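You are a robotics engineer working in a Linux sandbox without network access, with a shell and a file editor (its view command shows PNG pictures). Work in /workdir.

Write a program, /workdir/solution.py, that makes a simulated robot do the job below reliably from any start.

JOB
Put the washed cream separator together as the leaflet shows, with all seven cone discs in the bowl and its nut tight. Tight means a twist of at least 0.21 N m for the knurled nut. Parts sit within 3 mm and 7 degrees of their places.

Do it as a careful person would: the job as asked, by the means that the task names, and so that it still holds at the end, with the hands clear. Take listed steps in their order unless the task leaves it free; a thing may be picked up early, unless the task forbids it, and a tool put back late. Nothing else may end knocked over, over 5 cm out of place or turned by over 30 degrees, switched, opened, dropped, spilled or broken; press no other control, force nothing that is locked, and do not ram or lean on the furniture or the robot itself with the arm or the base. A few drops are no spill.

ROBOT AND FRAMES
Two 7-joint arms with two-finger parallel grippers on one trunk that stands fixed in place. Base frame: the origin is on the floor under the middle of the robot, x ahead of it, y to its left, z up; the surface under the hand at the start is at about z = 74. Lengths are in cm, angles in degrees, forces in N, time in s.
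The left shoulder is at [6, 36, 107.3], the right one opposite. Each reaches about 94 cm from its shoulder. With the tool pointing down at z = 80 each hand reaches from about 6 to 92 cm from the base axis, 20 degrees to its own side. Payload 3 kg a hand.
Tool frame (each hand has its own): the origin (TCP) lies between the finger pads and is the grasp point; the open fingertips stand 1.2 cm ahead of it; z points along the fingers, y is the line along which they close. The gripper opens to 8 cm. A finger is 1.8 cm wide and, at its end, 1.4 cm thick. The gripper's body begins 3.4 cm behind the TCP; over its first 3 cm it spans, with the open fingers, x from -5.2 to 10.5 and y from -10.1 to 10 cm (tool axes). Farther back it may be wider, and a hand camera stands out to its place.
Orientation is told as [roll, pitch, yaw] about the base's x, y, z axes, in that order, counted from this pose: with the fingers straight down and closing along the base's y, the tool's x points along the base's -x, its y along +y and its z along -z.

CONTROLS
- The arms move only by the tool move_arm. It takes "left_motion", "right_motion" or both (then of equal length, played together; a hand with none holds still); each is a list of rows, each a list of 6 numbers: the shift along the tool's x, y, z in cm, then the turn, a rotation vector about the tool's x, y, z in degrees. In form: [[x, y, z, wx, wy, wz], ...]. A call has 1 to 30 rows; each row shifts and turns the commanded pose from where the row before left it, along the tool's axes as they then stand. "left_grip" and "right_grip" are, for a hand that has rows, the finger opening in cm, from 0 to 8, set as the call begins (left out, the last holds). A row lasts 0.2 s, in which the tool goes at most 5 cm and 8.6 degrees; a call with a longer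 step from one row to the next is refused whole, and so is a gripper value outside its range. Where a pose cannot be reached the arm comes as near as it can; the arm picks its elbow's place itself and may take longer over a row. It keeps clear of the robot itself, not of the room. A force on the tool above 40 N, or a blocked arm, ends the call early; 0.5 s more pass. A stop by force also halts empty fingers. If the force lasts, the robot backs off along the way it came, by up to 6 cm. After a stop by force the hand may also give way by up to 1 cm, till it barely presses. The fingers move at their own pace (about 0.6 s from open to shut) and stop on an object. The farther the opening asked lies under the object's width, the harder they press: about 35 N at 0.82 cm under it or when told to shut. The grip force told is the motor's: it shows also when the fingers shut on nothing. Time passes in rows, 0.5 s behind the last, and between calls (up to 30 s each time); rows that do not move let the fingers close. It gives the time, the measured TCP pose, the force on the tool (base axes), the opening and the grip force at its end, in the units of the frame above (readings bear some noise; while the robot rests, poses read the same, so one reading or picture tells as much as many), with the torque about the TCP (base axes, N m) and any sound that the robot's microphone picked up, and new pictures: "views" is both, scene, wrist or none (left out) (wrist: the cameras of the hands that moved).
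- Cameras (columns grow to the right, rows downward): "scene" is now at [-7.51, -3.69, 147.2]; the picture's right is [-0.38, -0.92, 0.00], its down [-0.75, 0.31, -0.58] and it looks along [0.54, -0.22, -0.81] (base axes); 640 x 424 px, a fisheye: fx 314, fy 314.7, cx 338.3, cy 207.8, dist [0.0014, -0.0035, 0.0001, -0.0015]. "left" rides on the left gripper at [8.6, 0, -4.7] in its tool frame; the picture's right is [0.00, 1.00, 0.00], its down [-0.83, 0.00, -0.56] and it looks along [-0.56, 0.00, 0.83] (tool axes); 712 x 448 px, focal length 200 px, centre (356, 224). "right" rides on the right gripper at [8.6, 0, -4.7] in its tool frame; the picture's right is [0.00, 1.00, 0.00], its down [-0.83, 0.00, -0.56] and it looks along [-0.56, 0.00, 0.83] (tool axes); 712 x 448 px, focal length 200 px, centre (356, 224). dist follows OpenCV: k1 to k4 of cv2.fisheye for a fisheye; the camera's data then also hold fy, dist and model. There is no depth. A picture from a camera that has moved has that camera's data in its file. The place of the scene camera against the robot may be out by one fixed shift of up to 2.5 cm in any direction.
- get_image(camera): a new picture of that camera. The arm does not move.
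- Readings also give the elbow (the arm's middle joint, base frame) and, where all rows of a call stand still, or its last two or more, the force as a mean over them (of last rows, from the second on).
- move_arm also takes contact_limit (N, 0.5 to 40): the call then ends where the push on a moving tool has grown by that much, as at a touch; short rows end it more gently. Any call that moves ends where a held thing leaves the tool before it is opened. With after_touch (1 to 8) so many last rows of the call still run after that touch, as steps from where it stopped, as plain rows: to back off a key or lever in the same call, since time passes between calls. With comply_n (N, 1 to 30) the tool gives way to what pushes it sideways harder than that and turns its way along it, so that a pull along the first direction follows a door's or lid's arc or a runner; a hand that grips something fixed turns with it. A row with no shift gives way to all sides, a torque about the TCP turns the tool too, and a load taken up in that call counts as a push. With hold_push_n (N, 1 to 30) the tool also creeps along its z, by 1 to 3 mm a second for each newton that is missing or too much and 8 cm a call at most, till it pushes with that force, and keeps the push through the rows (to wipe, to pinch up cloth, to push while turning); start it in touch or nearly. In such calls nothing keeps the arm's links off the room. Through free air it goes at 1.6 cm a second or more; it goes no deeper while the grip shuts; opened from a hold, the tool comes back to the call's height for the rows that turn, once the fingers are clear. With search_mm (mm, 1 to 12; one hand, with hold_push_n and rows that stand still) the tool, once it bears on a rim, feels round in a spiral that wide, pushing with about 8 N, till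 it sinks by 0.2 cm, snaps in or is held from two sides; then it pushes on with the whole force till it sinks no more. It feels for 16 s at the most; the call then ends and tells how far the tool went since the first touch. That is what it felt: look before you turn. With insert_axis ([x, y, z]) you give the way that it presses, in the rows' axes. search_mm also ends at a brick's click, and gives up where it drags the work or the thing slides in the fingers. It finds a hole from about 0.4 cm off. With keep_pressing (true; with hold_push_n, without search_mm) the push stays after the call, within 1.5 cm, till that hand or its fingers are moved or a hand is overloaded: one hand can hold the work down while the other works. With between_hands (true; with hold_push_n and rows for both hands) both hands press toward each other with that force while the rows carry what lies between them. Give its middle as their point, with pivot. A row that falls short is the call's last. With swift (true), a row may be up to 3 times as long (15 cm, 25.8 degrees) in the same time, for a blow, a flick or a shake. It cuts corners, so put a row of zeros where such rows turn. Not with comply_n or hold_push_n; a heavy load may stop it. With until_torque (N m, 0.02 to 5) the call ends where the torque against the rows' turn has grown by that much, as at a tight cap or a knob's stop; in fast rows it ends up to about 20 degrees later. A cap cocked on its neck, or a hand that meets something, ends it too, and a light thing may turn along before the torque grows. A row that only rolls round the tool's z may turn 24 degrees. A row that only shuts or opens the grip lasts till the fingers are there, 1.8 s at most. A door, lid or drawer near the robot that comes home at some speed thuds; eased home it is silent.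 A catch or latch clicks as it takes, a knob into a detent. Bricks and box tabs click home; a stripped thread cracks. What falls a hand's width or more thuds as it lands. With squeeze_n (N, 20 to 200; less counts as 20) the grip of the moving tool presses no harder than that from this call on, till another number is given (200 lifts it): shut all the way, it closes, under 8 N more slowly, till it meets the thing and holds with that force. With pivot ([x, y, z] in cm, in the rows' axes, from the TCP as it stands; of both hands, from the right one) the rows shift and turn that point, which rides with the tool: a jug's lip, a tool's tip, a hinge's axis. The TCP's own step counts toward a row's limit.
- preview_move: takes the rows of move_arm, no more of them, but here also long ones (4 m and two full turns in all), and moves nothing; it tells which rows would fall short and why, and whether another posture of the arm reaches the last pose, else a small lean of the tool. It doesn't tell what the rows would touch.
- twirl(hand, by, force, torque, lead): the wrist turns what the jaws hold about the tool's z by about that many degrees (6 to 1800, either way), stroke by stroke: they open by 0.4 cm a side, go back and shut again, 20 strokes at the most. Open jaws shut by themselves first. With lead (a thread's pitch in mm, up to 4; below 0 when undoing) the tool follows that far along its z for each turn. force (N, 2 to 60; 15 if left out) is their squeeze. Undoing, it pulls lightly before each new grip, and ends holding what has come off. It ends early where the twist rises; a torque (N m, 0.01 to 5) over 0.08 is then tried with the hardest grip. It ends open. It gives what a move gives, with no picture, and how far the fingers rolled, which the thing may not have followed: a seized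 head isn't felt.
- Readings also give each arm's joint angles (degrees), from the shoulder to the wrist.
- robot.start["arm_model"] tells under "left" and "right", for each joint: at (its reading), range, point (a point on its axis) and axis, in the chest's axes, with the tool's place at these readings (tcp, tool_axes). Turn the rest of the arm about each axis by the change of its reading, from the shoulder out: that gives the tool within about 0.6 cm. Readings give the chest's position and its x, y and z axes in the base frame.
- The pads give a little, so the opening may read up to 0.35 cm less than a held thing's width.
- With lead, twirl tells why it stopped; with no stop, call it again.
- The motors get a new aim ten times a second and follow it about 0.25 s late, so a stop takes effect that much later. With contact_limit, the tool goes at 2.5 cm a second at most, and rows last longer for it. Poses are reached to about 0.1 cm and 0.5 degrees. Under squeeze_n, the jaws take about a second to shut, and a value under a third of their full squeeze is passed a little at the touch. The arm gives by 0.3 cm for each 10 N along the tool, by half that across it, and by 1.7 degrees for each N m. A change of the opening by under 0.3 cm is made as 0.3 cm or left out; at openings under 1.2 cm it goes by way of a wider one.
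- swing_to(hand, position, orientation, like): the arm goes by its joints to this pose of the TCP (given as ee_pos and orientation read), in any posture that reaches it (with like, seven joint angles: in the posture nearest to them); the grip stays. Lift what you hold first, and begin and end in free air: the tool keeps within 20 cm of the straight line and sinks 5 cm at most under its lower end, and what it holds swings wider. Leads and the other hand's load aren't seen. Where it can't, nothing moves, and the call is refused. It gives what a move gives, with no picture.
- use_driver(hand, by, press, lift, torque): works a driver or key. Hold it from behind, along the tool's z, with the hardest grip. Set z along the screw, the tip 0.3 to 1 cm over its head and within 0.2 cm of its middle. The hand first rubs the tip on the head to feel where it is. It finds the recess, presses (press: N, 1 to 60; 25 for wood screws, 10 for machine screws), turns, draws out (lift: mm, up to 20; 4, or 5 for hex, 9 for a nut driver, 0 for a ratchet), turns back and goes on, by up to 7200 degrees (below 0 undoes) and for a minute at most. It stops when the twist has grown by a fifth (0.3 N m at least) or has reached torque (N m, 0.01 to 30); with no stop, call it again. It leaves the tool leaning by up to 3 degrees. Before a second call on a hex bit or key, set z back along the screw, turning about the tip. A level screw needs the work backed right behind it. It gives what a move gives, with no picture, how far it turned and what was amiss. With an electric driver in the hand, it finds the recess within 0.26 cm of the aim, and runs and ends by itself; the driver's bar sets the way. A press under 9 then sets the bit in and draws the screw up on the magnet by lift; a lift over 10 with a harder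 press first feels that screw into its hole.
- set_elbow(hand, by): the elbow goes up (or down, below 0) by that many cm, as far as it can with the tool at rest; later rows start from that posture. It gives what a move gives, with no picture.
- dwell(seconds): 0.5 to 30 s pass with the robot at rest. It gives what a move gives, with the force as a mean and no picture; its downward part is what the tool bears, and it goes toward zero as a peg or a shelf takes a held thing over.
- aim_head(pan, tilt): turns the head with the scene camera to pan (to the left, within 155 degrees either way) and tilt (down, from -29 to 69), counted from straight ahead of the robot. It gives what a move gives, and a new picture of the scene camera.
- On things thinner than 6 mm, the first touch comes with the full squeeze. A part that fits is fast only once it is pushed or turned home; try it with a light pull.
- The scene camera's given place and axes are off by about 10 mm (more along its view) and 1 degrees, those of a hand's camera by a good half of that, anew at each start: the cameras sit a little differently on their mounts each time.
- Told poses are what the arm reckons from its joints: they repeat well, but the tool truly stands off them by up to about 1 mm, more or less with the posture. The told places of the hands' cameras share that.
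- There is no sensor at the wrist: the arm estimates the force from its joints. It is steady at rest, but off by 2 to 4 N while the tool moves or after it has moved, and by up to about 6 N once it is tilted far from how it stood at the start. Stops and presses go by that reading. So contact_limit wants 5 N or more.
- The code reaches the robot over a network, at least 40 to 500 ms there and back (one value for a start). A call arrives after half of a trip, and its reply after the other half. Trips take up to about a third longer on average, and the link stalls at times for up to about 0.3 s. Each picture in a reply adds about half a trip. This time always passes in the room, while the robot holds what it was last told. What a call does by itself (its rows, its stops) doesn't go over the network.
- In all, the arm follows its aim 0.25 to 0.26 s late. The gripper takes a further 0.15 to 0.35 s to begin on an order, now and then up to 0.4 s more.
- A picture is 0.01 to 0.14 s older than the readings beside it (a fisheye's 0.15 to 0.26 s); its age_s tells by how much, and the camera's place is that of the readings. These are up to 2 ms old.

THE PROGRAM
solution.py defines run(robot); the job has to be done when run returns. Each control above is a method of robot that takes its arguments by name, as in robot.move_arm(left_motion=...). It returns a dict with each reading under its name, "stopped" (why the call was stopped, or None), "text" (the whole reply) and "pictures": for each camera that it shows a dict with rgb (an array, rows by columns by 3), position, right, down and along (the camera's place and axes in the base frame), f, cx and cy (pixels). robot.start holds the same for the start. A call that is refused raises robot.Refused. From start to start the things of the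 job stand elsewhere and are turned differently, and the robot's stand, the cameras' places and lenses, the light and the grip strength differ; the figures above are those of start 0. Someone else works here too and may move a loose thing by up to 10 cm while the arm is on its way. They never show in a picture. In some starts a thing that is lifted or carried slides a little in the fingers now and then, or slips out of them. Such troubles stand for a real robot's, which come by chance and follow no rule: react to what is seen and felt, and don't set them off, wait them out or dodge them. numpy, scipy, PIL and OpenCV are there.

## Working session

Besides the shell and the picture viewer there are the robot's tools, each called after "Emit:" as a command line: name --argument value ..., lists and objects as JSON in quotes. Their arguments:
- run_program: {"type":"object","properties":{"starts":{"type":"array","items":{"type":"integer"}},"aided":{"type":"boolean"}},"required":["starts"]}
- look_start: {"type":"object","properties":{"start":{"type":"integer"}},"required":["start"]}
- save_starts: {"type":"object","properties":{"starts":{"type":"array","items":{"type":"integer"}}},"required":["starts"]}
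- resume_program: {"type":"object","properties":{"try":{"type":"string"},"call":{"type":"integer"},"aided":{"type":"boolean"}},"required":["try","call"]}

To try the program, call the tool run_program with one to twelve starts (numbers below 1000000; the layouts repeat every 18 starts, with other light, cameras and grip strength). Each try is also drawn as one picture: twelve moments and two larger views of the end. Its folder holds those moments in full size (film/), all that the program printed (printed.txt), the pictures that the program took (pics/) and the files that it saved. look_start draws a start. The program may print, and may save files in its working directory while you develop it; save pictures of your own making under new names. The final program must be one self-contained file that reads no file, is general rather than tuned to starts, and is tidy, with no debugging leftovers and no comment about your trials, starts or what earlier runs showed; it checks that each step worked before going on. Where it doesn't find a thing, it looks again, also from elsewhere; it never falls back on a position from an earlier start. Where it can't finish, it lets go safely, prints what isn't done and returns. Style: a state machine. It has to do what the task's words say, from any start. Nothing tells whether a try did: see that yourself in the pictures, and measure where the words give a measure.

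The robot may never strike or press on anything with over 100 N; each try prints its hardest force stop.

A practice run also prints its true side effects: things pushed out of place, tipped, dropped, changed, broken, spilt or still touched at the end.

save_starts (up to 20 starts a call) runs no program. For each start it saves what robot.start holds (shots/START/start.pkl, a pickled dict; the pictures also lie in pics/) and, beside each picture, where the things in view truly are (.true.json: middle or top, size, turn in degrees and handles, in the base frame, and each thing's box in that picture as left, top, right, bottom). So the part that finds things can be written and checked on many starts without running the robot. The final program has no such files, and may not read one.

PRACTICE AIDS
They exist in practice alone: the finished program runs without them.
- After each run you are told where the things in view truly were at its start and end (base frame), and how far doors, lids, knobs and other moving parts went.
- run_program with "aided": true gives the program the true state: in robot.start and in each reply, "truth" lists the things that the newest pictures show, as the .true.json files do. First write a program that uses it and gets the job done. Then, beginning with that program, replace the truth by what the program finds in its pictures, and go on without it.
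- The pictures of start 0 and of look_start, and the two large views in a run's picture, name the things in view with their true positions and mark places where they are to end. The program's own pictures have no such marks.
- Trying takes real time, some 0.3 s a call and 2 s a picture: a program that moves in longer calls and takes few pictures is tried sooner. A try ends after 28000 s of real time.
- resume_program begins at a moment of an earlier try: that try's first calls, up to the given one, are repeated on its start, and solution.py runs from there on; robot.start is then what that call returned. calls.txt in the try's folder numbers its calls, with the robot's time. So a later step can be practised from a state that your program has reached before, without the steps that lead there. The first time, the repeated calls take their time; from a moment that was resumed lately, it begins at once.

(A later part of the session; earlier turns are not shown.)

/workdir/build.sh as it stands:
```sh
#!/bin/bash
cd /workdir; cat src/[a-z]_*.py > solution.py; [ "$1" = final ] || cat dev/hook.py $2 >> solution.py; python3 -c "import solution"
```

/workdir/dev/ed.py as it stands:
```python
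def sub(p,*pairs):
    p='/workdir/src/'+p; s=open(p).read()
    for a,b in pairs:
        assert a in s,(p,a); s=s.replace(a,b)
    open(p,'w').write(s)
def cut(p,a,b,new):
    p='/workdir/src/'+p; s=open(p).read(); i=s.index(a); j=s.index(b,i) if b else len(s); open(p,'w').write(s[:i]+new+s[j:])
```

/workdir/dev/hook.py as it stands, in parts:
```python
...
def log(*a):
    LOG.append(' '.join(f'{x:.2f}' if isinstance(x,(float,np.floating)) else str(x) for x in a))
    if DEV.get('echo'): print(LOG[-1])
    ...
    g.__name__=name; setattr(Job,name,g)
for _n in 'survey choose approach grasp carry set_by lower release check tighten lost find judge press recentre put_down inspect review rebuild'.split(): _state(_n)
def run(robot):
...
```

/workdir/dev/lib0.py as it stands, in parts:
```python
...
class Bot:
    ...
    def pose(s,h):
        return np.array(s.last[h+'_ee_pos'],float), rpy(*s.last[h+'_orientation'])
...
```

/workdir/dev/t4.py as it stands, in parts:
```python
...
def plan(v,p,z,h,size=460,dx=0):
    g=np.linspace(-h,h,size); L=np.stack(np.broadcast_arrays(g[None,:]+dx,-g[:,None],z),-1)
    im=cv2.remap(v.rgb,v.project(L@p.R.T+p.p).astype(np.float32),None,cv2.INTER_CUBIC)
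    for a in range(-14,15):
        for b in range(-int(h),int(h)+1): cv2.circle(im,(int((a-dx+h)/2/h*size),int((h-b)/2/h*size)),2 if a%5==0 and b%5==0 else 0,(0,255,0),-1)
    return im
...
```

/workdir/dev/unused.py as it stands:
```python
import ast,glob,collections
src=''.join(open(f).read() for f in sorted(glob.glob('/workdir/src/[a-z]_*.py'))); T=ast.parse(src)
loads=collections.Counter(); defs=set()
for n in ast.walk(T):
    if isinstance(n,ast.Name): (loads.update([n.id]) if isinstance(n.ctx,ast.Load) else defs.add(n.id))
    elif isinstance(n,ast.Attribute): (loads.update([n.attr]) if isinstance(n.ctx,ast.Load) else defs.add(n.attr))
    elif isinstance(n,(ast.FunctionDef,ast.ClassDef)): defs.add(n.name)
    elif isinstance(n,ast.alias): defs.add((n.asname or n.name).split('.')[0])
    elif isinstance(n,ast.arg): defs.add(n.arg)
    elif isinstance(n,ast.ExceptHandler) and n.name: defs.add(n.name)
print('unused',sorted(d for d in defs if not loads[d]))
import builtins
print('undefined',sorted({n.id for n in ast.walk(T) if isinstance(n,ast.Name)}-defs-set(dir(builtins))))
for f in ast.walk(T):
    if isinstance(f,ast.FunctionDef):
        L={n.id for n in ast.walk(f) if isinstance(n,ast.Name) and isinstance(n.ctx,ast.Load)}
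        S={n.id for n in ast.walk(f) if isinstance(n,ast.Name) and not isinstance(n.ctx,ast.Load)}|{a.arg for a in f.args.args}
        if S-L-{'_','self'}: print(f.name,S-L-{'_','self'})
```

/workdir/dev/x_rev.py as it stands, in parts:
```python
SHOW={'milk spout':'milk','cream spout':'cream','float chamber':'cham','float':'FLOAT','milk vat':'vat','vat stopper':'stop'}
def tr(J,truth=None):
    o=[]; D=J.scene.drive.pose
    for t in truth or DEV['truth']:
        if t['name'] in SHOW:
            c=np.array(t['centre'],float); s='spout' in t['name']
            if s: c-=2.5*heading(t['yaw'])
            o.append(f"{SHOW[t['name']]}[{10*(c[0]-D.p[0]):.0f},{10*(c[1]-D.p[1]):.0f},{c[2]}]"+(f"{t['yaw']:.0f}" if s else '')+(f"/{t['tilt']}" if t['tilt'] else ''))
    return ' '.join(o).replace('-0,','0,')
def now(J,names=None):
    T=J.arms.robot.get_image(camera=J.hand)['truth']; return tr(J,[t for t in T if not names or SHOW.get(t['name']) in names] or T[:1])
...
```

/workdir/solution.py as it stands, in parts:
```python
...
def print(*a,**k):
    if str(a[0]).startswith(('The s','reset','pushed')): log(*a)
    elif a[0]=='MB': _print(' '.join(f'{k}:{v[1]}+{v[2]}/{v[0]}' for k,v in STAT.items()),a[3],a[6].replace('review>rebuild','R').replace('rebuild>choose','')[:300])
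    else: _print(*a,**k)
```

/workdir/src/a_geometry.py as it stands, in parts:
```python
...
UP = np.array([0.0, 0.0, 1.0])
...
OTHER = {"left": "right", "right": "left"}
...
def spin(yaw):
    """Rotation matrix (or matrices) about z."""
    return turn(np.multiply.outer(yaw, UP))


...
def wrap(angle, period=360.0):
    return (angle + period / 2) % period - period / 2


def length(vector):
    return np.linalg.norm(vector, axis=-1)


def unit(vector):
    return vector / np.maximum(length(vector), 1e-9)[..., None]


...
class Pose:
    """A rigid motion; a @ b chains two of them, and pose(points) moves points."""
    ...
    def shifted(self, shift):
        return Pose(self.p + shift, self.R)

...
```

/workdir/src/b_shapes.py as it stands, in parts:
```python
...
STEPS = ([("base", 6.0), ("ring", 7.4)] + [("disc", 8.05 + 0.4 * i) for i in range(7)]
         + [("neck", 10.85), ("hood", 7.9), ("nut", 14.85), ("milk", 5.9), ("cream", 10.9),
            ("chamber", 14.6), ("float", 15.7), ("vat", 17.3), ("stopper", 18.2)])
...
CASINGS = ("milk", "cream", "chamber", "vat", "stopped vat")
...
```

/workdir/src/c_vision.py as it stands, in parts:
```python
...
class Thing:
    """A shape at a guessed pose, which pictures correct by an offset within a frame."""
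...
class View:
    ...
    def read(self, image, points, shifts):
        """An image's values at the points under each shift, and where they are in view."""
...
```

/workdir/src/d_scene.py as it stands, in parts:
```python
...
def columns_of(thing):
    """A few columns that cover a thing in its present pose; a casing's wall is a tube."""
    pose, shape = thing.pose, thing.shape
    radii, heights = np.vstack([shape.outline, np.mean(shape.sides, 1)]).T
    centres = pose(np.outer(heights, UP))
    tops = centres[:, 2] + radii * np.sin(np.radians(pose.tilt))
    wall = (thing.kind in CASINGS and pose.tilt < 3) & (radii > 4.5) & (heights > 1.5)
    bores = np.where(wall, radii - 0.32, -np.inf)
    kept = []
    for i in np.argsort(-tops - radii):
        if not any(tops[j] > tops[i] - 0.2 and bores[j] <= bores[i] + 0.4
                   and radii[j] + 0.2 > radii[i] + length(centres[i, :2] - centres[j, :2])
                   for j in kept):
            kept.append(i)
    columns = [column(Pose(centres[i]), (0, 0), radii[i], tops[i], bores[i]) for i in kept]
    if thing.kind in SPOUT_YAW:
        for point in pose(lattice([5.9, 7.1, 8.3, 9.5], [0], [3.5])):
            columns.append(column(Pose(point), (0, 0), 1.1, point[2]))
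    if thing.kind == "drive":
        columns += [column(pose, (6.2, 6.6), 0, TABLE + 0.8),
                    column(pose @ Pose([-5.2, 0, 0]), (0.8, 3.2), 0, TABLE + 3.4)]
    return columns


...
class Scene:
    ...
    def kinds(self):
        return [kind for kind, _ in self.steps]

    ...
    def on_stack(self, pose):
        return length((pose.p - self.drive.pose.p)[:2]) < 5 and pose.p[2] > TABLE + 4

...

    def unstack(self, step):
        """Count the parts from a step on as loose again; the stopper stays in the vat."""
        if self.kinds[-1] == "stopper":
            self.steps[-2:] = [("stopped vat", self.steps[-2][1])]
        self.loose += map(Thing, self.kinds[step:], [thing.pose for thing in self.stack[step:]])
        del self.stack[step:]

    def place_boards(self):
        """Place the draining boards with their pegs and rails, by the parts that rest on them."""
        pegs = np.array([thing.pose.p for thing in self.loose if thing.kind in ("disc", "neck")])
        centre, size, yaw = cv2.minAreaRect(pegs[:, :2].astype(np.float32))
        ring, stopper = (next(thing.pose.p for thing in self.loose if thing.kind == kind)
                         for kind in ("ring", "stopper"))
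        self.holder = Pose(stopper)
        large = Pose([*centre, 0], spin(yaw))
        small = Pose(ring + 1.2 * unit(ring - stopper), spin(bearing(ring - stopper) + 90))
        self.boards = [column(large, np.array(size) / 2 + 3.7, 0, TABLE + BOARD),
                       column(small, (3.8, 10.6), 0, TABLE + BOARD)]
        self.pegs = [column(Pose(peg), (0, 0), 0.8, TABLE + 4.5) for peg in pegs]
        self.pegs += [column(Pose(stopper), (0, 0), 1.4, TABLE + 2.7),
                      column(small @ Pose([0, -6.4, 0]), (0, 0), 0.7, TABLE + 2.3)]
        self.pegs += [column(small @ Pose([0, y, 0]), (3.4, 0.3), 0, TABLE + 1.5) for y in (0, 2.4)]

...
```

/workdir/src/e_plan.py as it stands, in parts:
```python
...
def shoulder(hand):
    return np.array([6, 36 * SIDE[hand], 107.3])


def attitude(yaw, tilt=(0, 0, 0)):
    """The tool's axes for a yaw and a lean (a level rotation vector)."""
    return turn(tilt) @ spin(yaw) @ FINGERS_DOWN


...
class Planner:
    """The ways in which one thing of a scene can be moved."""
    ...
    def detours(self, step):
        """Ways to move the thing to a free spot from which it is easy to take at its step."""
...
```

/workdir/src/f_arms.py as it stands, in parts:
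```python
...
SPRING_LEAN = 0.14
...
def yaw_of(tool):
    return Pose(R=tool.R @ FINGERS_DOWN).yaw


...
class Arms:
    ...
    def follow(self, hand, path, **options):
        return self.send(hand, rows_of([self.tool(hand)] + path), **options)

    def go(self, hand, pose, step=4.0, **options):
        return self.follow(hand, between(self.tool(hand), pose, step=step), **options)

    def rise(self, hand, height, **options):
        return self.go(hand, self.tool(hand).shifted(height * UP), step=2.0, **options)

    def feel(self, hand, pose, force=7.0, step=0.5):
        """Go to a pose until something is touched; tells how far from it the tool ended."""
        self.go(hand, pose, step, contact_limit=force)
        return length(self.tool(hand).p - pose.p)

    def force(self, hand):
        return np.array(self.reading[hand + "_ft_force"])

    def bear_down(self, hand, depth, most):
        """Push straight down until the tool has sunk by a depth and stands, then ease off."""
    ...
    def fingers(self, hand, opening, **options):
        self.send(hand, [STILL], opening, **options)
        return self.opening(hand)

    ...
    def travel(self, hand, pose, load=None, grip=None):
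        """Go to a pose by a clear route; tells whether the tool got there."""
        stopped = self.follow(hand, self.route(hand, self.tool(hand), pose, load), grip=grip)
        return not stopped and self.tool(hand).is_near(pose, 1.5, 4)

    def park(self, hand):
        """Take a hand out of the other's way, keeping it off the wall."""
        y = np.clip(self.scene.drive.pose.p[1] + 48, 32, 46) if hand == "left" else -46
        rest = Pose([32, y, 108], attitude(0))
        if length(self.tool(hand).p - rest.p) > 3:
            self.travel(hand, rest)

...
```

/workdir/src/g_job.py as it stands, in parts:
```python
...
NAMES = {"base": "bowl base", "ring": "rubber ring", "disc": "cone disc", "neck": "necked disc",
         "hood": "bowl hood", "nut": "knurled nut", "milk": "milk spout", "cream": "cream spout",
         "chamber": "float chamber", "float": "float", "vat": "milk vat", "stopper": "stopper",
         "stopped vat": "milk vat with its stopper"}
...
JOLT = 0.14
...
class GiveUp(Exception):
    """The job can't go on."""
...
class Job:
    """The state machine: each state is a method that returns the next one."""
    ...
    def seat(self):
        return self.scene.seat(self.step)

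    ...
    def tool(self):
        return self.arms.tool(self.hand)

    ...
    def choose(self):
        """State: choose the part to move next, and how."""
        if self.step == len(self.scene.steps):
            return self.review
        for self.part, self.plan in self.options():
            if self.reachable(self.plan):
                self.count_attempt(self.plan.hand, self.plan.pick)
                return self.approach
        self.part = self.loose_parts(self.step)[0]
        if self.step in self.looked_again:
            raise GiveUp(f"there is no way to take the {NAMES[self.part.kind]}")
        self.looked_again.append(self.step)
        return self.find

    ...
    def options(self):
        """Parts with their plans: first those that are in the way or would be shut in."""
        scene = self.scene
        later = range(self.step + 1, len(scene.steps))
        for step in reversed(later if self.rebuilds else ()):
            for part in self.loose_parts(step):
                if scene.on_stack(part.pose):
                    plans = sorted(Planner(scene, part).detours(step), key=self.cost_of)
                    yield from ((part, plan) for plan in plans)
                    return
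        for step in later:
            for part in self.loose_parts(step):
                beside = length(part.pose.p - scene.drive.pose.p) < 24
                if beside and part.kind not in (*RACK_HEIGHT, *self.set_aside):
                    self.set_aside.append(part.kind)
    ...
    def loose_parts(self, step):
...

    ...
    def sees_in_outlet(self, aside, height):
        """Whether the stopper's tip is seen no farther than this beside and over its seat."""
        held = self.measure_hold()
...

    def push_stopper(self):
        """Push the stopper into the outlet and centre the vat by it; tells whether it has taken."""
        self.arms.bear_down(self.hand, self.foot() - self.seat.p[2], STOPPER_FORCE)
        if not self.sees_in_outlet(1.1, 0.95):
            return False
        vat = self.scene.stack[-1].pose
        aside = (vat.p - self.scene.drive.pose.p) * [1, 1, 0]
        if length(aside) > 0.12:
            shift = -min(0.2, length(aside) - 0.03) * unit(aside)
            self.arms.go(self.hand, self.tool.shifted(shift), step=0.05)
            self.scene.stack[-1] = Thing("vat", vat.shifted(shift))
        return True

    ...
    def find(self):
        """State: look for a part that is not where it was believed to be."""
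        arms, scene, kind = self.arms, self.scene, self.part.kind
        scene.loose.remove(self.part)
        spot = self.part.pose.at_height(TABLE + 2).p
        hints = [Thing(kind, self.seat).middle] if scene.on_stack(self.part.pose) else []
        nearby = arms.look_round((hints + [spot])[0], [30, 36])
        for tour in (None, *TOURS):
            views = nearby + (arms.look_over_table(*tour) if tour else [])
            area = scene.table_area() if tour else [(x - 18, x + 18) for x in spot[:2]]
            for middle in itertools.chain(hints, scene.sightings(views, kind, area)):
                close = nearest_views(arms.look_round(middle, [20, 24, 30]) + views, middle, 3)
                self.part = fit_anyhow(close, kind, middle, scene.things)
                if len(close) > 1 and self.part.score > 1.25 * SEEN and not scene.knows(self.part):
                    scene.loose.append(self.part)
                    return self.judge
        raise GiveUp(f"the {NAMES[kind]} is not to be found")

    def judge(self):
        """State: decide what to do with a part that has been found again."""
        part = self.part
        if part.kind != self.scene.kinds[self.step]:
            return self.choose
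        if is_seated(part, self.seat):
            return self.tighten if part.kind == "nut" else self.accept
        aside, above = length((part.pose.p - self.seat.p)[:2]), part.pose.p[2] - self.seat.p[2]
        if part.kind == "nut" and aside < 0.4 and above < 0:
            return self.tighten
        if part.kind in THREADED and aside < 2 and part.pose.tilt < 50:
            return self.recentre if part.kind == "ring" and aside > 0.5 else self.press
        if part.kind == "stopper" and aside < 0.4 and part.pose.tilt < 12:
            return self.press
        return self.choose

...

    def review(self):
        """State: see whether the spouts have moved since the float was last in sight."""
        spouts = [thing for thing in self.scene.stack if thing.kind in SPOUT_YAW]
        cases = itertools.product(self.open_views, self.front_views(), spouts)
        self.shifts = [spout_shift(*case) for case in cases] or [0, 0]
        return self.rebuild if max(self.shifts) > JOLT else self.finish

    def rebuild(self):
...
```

```bash
cd /workdir && python3 - <<'E'
exec(open('dev/ed.py').read())
G='g_job.py'; D='d_scene.py'
sub(D,("pose.tilt < 3) & (radii > 4.5)","pose.tilt < 12) & (radii > 4.5)"))
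cut(D,'    def unstack(self, step):','    def place_boards','''    def stands_in_vat(self, thing):
        return thing.kind == "stopper" and self.on_stack(thing.pose) and thing.pose.tilt < 15

    def unstack(self, step):
        """Count the parts from a step on as loose and unseen; a stopper stays in its vat."""
        self.loose += [Thing(thing.kind, thing.pose) for thing in self.stack[step:]]
        del self.stack[step:]
        if any(map(self.stands_in_vat, self.loose)):
            self.steps[-2:] = [("stopped vat", self.steps[-2][1])]
            self.loose = [Thing("stopped vat", thing.pose) if thing.kind == "vat" else thing
                          for thing in self.loose if thing.kind != "stopper"]

    def in_the_way(self):
        """The later parts that lie on the stack, from the top casing upward."""
        later = set(self.kinds[len(self.stack):]) - {self.kinds[len(self.stack)]}
        parts = [thing for thing in self.loose if thing.kind in later and self.on_stack(thing.pose)]
        parts.sort(key=lambda thing: thing.pose.p[2])
        return parts[max([0] + [i for i, thing in enumerate(parts) if thing.kind in CASINGS]):]

''')
cut(G,'        if self.step == len(self.scene.steps):\n            return self.review','        for self.part, self.plan in self.options','''        complete = self.step == len(self.scene.steps)
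        if complete or self.tried and self.scene.kinds[self.step] == "stopper":
            if self.is_jolted():
                return self.rebuild
            if complete:
                return self.finish
        for self.part in self.scene.in_the_way():
            if not self.part.score:
                return self.find
''')
cut(G,'        later = range(self.step + 1, len(scene.steps))','            for part in self.loose_parts(step):\n                beside','''        for part in scene.in_the_way()[-1:]:
            plans = Planner(scene, part).detours(scene.kinds.index(part.kind))
            yield from ((part, plan) for plan in sorted(plans, key=self.cost_of))
            return
        for step in range(self.step + 1, len(scene.steps)):
''')
sub(G,('''        self.part = self.loose_parts(self.step)[0]
        if self.step in self.looked_again:
            raise GiveUp(f"there is no way to take the {NAMES[self.part.kind]}")
        self.looked_again.append(self.step)
''','''        self.part = (self.scene.in_the_way()[-1:] or self.loose_parts(self.step))[0]
        if (self.step, self.part.kind) in self.looked_again:
            raise GiveUp(f"there is no way to take the {NAMES[self.part.kind]}")
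        self.looked_again.append((self.step, self.part.kind))
'''),
('''        hints = [Thing(kind, self.seat).middle] if scene.on_stack(self.part.pose) else []
''','''        seated = Thing(kind, scene.seat(scene.kinds.index(kind, self.step)))
        hints = [seated.middle] if scene.on_stack(self.part.pose) else []
'''),
('''        if part.kind == "stopper" and aside < 0.4 and part.pose.tilt < 12:
            return self.press
''','''        if self.scene.stands_in_vat(part):
            askew = aside > 0.4 or len(self.tried) > 3 or self.is_jolted()
            return self.rebuild if askew else self.press
'''),
('''        if not self.sees_in_outlet(1.1, 0.95):
            return False
''','''        if not self.sees_in_outlet(1.1, 1.05):
            return not self.sees_vat
'''),
('''    def review(self):
        """State: see whether the spouts have moved since the float was last in sight."""
''','''    def is_jolted(self):
        """Whether the spouts have moved since the float was last in sight."""
'''),
("        return self.rebuild if max(self.shifts) > JOLT else self.finish\n","        return max(self.shifts) > JOLT\n"),
)
E
sed -i 's/ put_down inspect review rebuild/ put_down inspect rebuild/; s/(.choose.,.review.),(.review.,.finish.)/("choose","finish")/' dev/hook.py; grep -n "choose\"" dev/hook.py | cut -c1-80; grep -n "def sees_in_outlet" -A22 src/g_job.py
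```

```text
63:        elif (name,nxt) not in(('approach','grasp'),('grasp','carry'),('carry
343:    def sees_in_outlet(self, aside, height):
344-        """Whether the stopper's tip is seen no farther than this beside and over its seat."""
345-        held = self.measure_hold()
346-        miss = self.held_pose().p - self.seat.p
347-        return held and self.sees_vat and length(miss[:2]) < aside and miss[2] < height
348-
349-    def push_stopper(self):
350-        """Push the stopper into the outlet and centre the vat by it; tells whether it has taken."""
351-        self.arms.bear_down(self.hand, self.foot() - self.seat.p[2], STOPPER_FORCE)
352-        if not self.sees_in_outlet(1.1, 1.05):
353-            return not self.sees_vat
354-        vat = self.scene.stack[-1].pose
355-        aside = (vat.p - self.scene.drive.pose.p) * [1, 1, 0]
356-        if length(aside) > 0.12:
357-            shift = -min(0.2, length(aside) - 0.03) * unit(aside)
358-            self.arms.go(self.hand, self.tool.shifted(shift), step=0.05)
359-            self.scene.stack[-1] = Thing("vat", vat.shifted(shift))
360-        return True
361-
362-    def turn_onto_spindle(self):
363-        """Turn the bowl base under a light push until its square socket drops on."""
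364-        arms, hand = self.arms, self.hand
365-        for change in [6] * 8 + [-6] * 16:
```

```bash
cd /workdir && python3 - <<'E'
exec(open('dev/ed.py').read())
sub('g_job.py',("askew = aside > 0.4 or len(self.tried) > 3 or self.is_jolted()","askew = self.is_jolted() or aside > 0.4 or len(self.tried) > 3"))
E
cat > dev/x_loop.py <<'E'
PROVOKE=0
RNG=np.random.default_rng(); STAT={}; BUDGET=700
def state(J):
    T=J.arms.robot.get_image(camera=J.hand)['truth']; DEV['truth']=T
    return {SHOW[t['name']]:np.r_[t['centre'],t['yaw']*.1,t['tilt']*.1] for t in T if t['name'] in SHOW}
def trial(J):
    A=J.arms; h=J.hand; S=DEV.get('S') or state(J)
    def chk(tag):
        nonlocal S
        N=state(J); ks=[k for k in ('milk','cream','cham','FLOAT') if k in S and k in N]
        d=max([length((N[k]-S[k])[:3]) for k in ks]+[abs(wrap(10*(N[k]-S[k])[3]))*.08 for k in ks if k!='FLOAT']+[0]); DEV['S']=S={**S,**N}
        n=STAT.setdefault(tag,[0,0,0]); n[0]+=1; log('chk',tag,'#%d'%(len(REC)-1),d,A.force(h),tr(J))
        if d>.22: n[1]+=1; print('J',tag,'#%d'%(len(REC)-1),tr(J,[t for t in DEV['truth'] if SHOW.get(t['name']) in('cream','cham','FLOAT')])); return True
        n[2]+=d>.14
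    R=DEV['R']; c=S['vat'][:3]+1.6*UP; pick=Pose(c+3.2*UP,R)
    if RNG.random()<.4:
        T=Pose(c+(3.8+1.2)*UP,R); A.go(h,T.shifted(.6*UP),grip=0); A.fingers(h,0); A.feel(h,T.shifted(-.5*UP),5,step=.15)
        T=A.tool(h); w=SPRING_LEAN*unit((shoulder(h)-T.p)*[1,1,0])-UP; A.follow(h,[T.shifted(d*w) for d in (.25,.5,.7,.7,.35,0,-.5,-1.5)]); A.rise(h,1,grip=3.2)
        return chk('tip')
    A.go(h,pick.shifted(3*UP),step=1.5,grip=3.2); A.feel(h,pick); A.fingers(h,0,squeeze_n=200)
    def rest():
        if chk('grip'): return True
        A.rise(h,1.2)
        D=J.scene.stack[-3-(J.scene.kinds[-1]=='stopper')].pose; v=S['vat'][:3]
        T=A.tool(h); T=Pose(T.p+(np.r_[S['cham'][:2],0]-v)*[1,1,0],spin(RNG.uniform(-10,10))@R); A.go(h,T,step=.5)
        A.feel(h,T.shifted(-1.6*UP),6,step=.15)
        if chk('set'): return True
        u=RNG.random()
        if u<.33: A.reading=A.robot.dwell(seconds=10); k='dwell'
        elif u<.66: A.bear_down(h,1,21); k='slow'
        else:
            T=A.tool(h); w=SPRING_LEAN*unit((shoulder(h)-T.p)*[1,1,0])-UP; A.follow(h,[T.shifted(d*w) for d in (.25,.5,.7,.7,.35,0)]); k='quick'
        if chk(k): return True
    j=rest(); A.fingers(h,3.2); A.rise(h,3)
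    return j or chk('open')
_fin=Job.finish
def _loop(J):
    sc=J.scene
    if J.step<len(sc.steps): return _fin(J)
    if DEV.pop('pending',0): print('MISSED',tr(J)); return J.rebuild
    if sc.kinds[-1]!='stopper':
        print('ok',now(J,['cream','cham','FLOAT','vat']))
        sc.steps[-1:]=STEPS[-2:]; p=sc.stack[-1].pose; sc.stack[-1:]=[Thing('vat',p),Thing('stopper',p.shifted(.9*UP))]
    DEV.setdefault('end',DEV['t']+BUDGET); J.rebuilds=0; A=J.arms; J.hand=DEV['h']; DEV['S']=None
    if DEV['t']<DEV['end']:
        A.park(OTHER[J.hand]); A.travel(J.hand,Pose(sc.drive.pose.p+31*UP,DEV['R']))
    while DEV['t']<DEV['end']:
        if trial(J):
            A.rise(J.hand,3); DEV['pending']=1
            J.part=sc.stack.pop(); sc.loose.append(J.part); J.plan=DEV['plan']; J.tried=[J.plan.pick]; return J.check
    _fin(J)
_loop.__name__='finish'; Job.finish=_loop
_rb=Job.rebuild
def _r(J): DEV.pop('pending',0); return _rb(J)
_r.__name__='rebuild'; Job.rebuild=_r
_ps=Job.push_stopper
def _p(J): DEV['h'],DEV['R'],DEV['plan']=J.hand,attitude(yaw_of(J.tool)),J.plan; return _ps(J)
Job.push_stopper=_p
_ss2=_ss
def spout_shift(a,b,s):
    w=_ss2(a,b,s); print('%.2f'%w,end=' '); log('shift',w,tr(DEV['job'])); return w
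_print=print
def print(*a,**k):
    if str(a[0]).startswith(('The s','reset','pushed')): log(*a)
    elif a[0]=='MB': _print(' '.join(f'{k}:{v[1]}+{v[2]}/{v[0]}' for k,v in STAT.items()),a[3],a[6].replace('choose>rebuild','R').replace('rebuild>choose','').replace('judge>choose','').replace('choose>find','f')[:300])
    else: _print(*a,**k)
E
./build.sh dev "dev/x_rev.py dev/x_loop.py" && python3 dev/unused.py; cat dev/t_reb.py
```

```text
unused ['_', '__call__', '__init__', '__matmul__']
undefined []
exec(open('/workdir/dev/use.py').read())
class Rb: start={}
for n in (map(int,sys.argv[1:]) if sys.argv[1:] else range(18)):
    J=Job(Rb); S=J.scene=loadscene(n); S.place_boards(); o=''; t0=time.time()
    S.loose=[]; 
    while J.step<len(STEPS): S.stack.append(Thing(S.kinds[J.step],S.seat(J.step)))
    d=S.drive.pose; vs=[]
    for h in sorted(HANDS, key=lambda hand: length(d.p - shoulder(hand))):
        a=viewpoints(S,h,d(14*UP),[26],d.yaw+span(30,15)); b=viewpoints(S.at_step(16,None),h,d(14*UP),[26],d.yaw+span(30,15))
        vs.append(f'{h[0]}{toolstr(a[0])}={a[0].is_near(b[0],.01,.1)}' if a else 'none')
    S.unstack(13); J.rebuilds=1
    while J.step<len(S.steps):
        x=next(J.options(),None); k=S.kinds[J.step]
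        if not x: o+=k+':NONE '; break
        else:
            t,P=x; J.hand=P.hand; tilt=Pose(R=P.place.R@FINGERS_DOWN).tilt
            o+=(t.kind[:2]+':' if t.kind!='disc' else '')+P.hand[0].upper()+(f"{tilt:.0f}" if tilt>1 else '')+(f"({P.cost:.0f})" if P.cost>6 else '')+('* ' if not S.on_stack(P.goal) else ' ')
            if not S.on_stack(P.goal): S.loose[S.loose.index(t)]=Thing(t.kind,P.goal); continue
        S.loose.remove(t); S.stack.append(Thing(k,S.seat(J.step)))
    print(n,vs,o,round(time.time()-t0),flush=True)
```

```bash
cd /workdir && OMP_NUM_THREADS=1 timeout 500 python3 dev/t_reb.py 0 5 9 2>&1 | tail -5
```

```text
0 ['r-0/0=True', 'l-0/0=True'] st:R* fl:R8(7)* ch:R* cr:R ch:R fl:R8 st:R  6
5 ['r0/0=True', 'l0/0=True'] st:R* fl:R* ch:R* cr:R ch:R fl:R st:R  6
9 ['r0/0=True', 'l-30/10=True'] st:R* fl:R8(8)* ch:R* cr:R ch:R fl:R8 st:R  6
```

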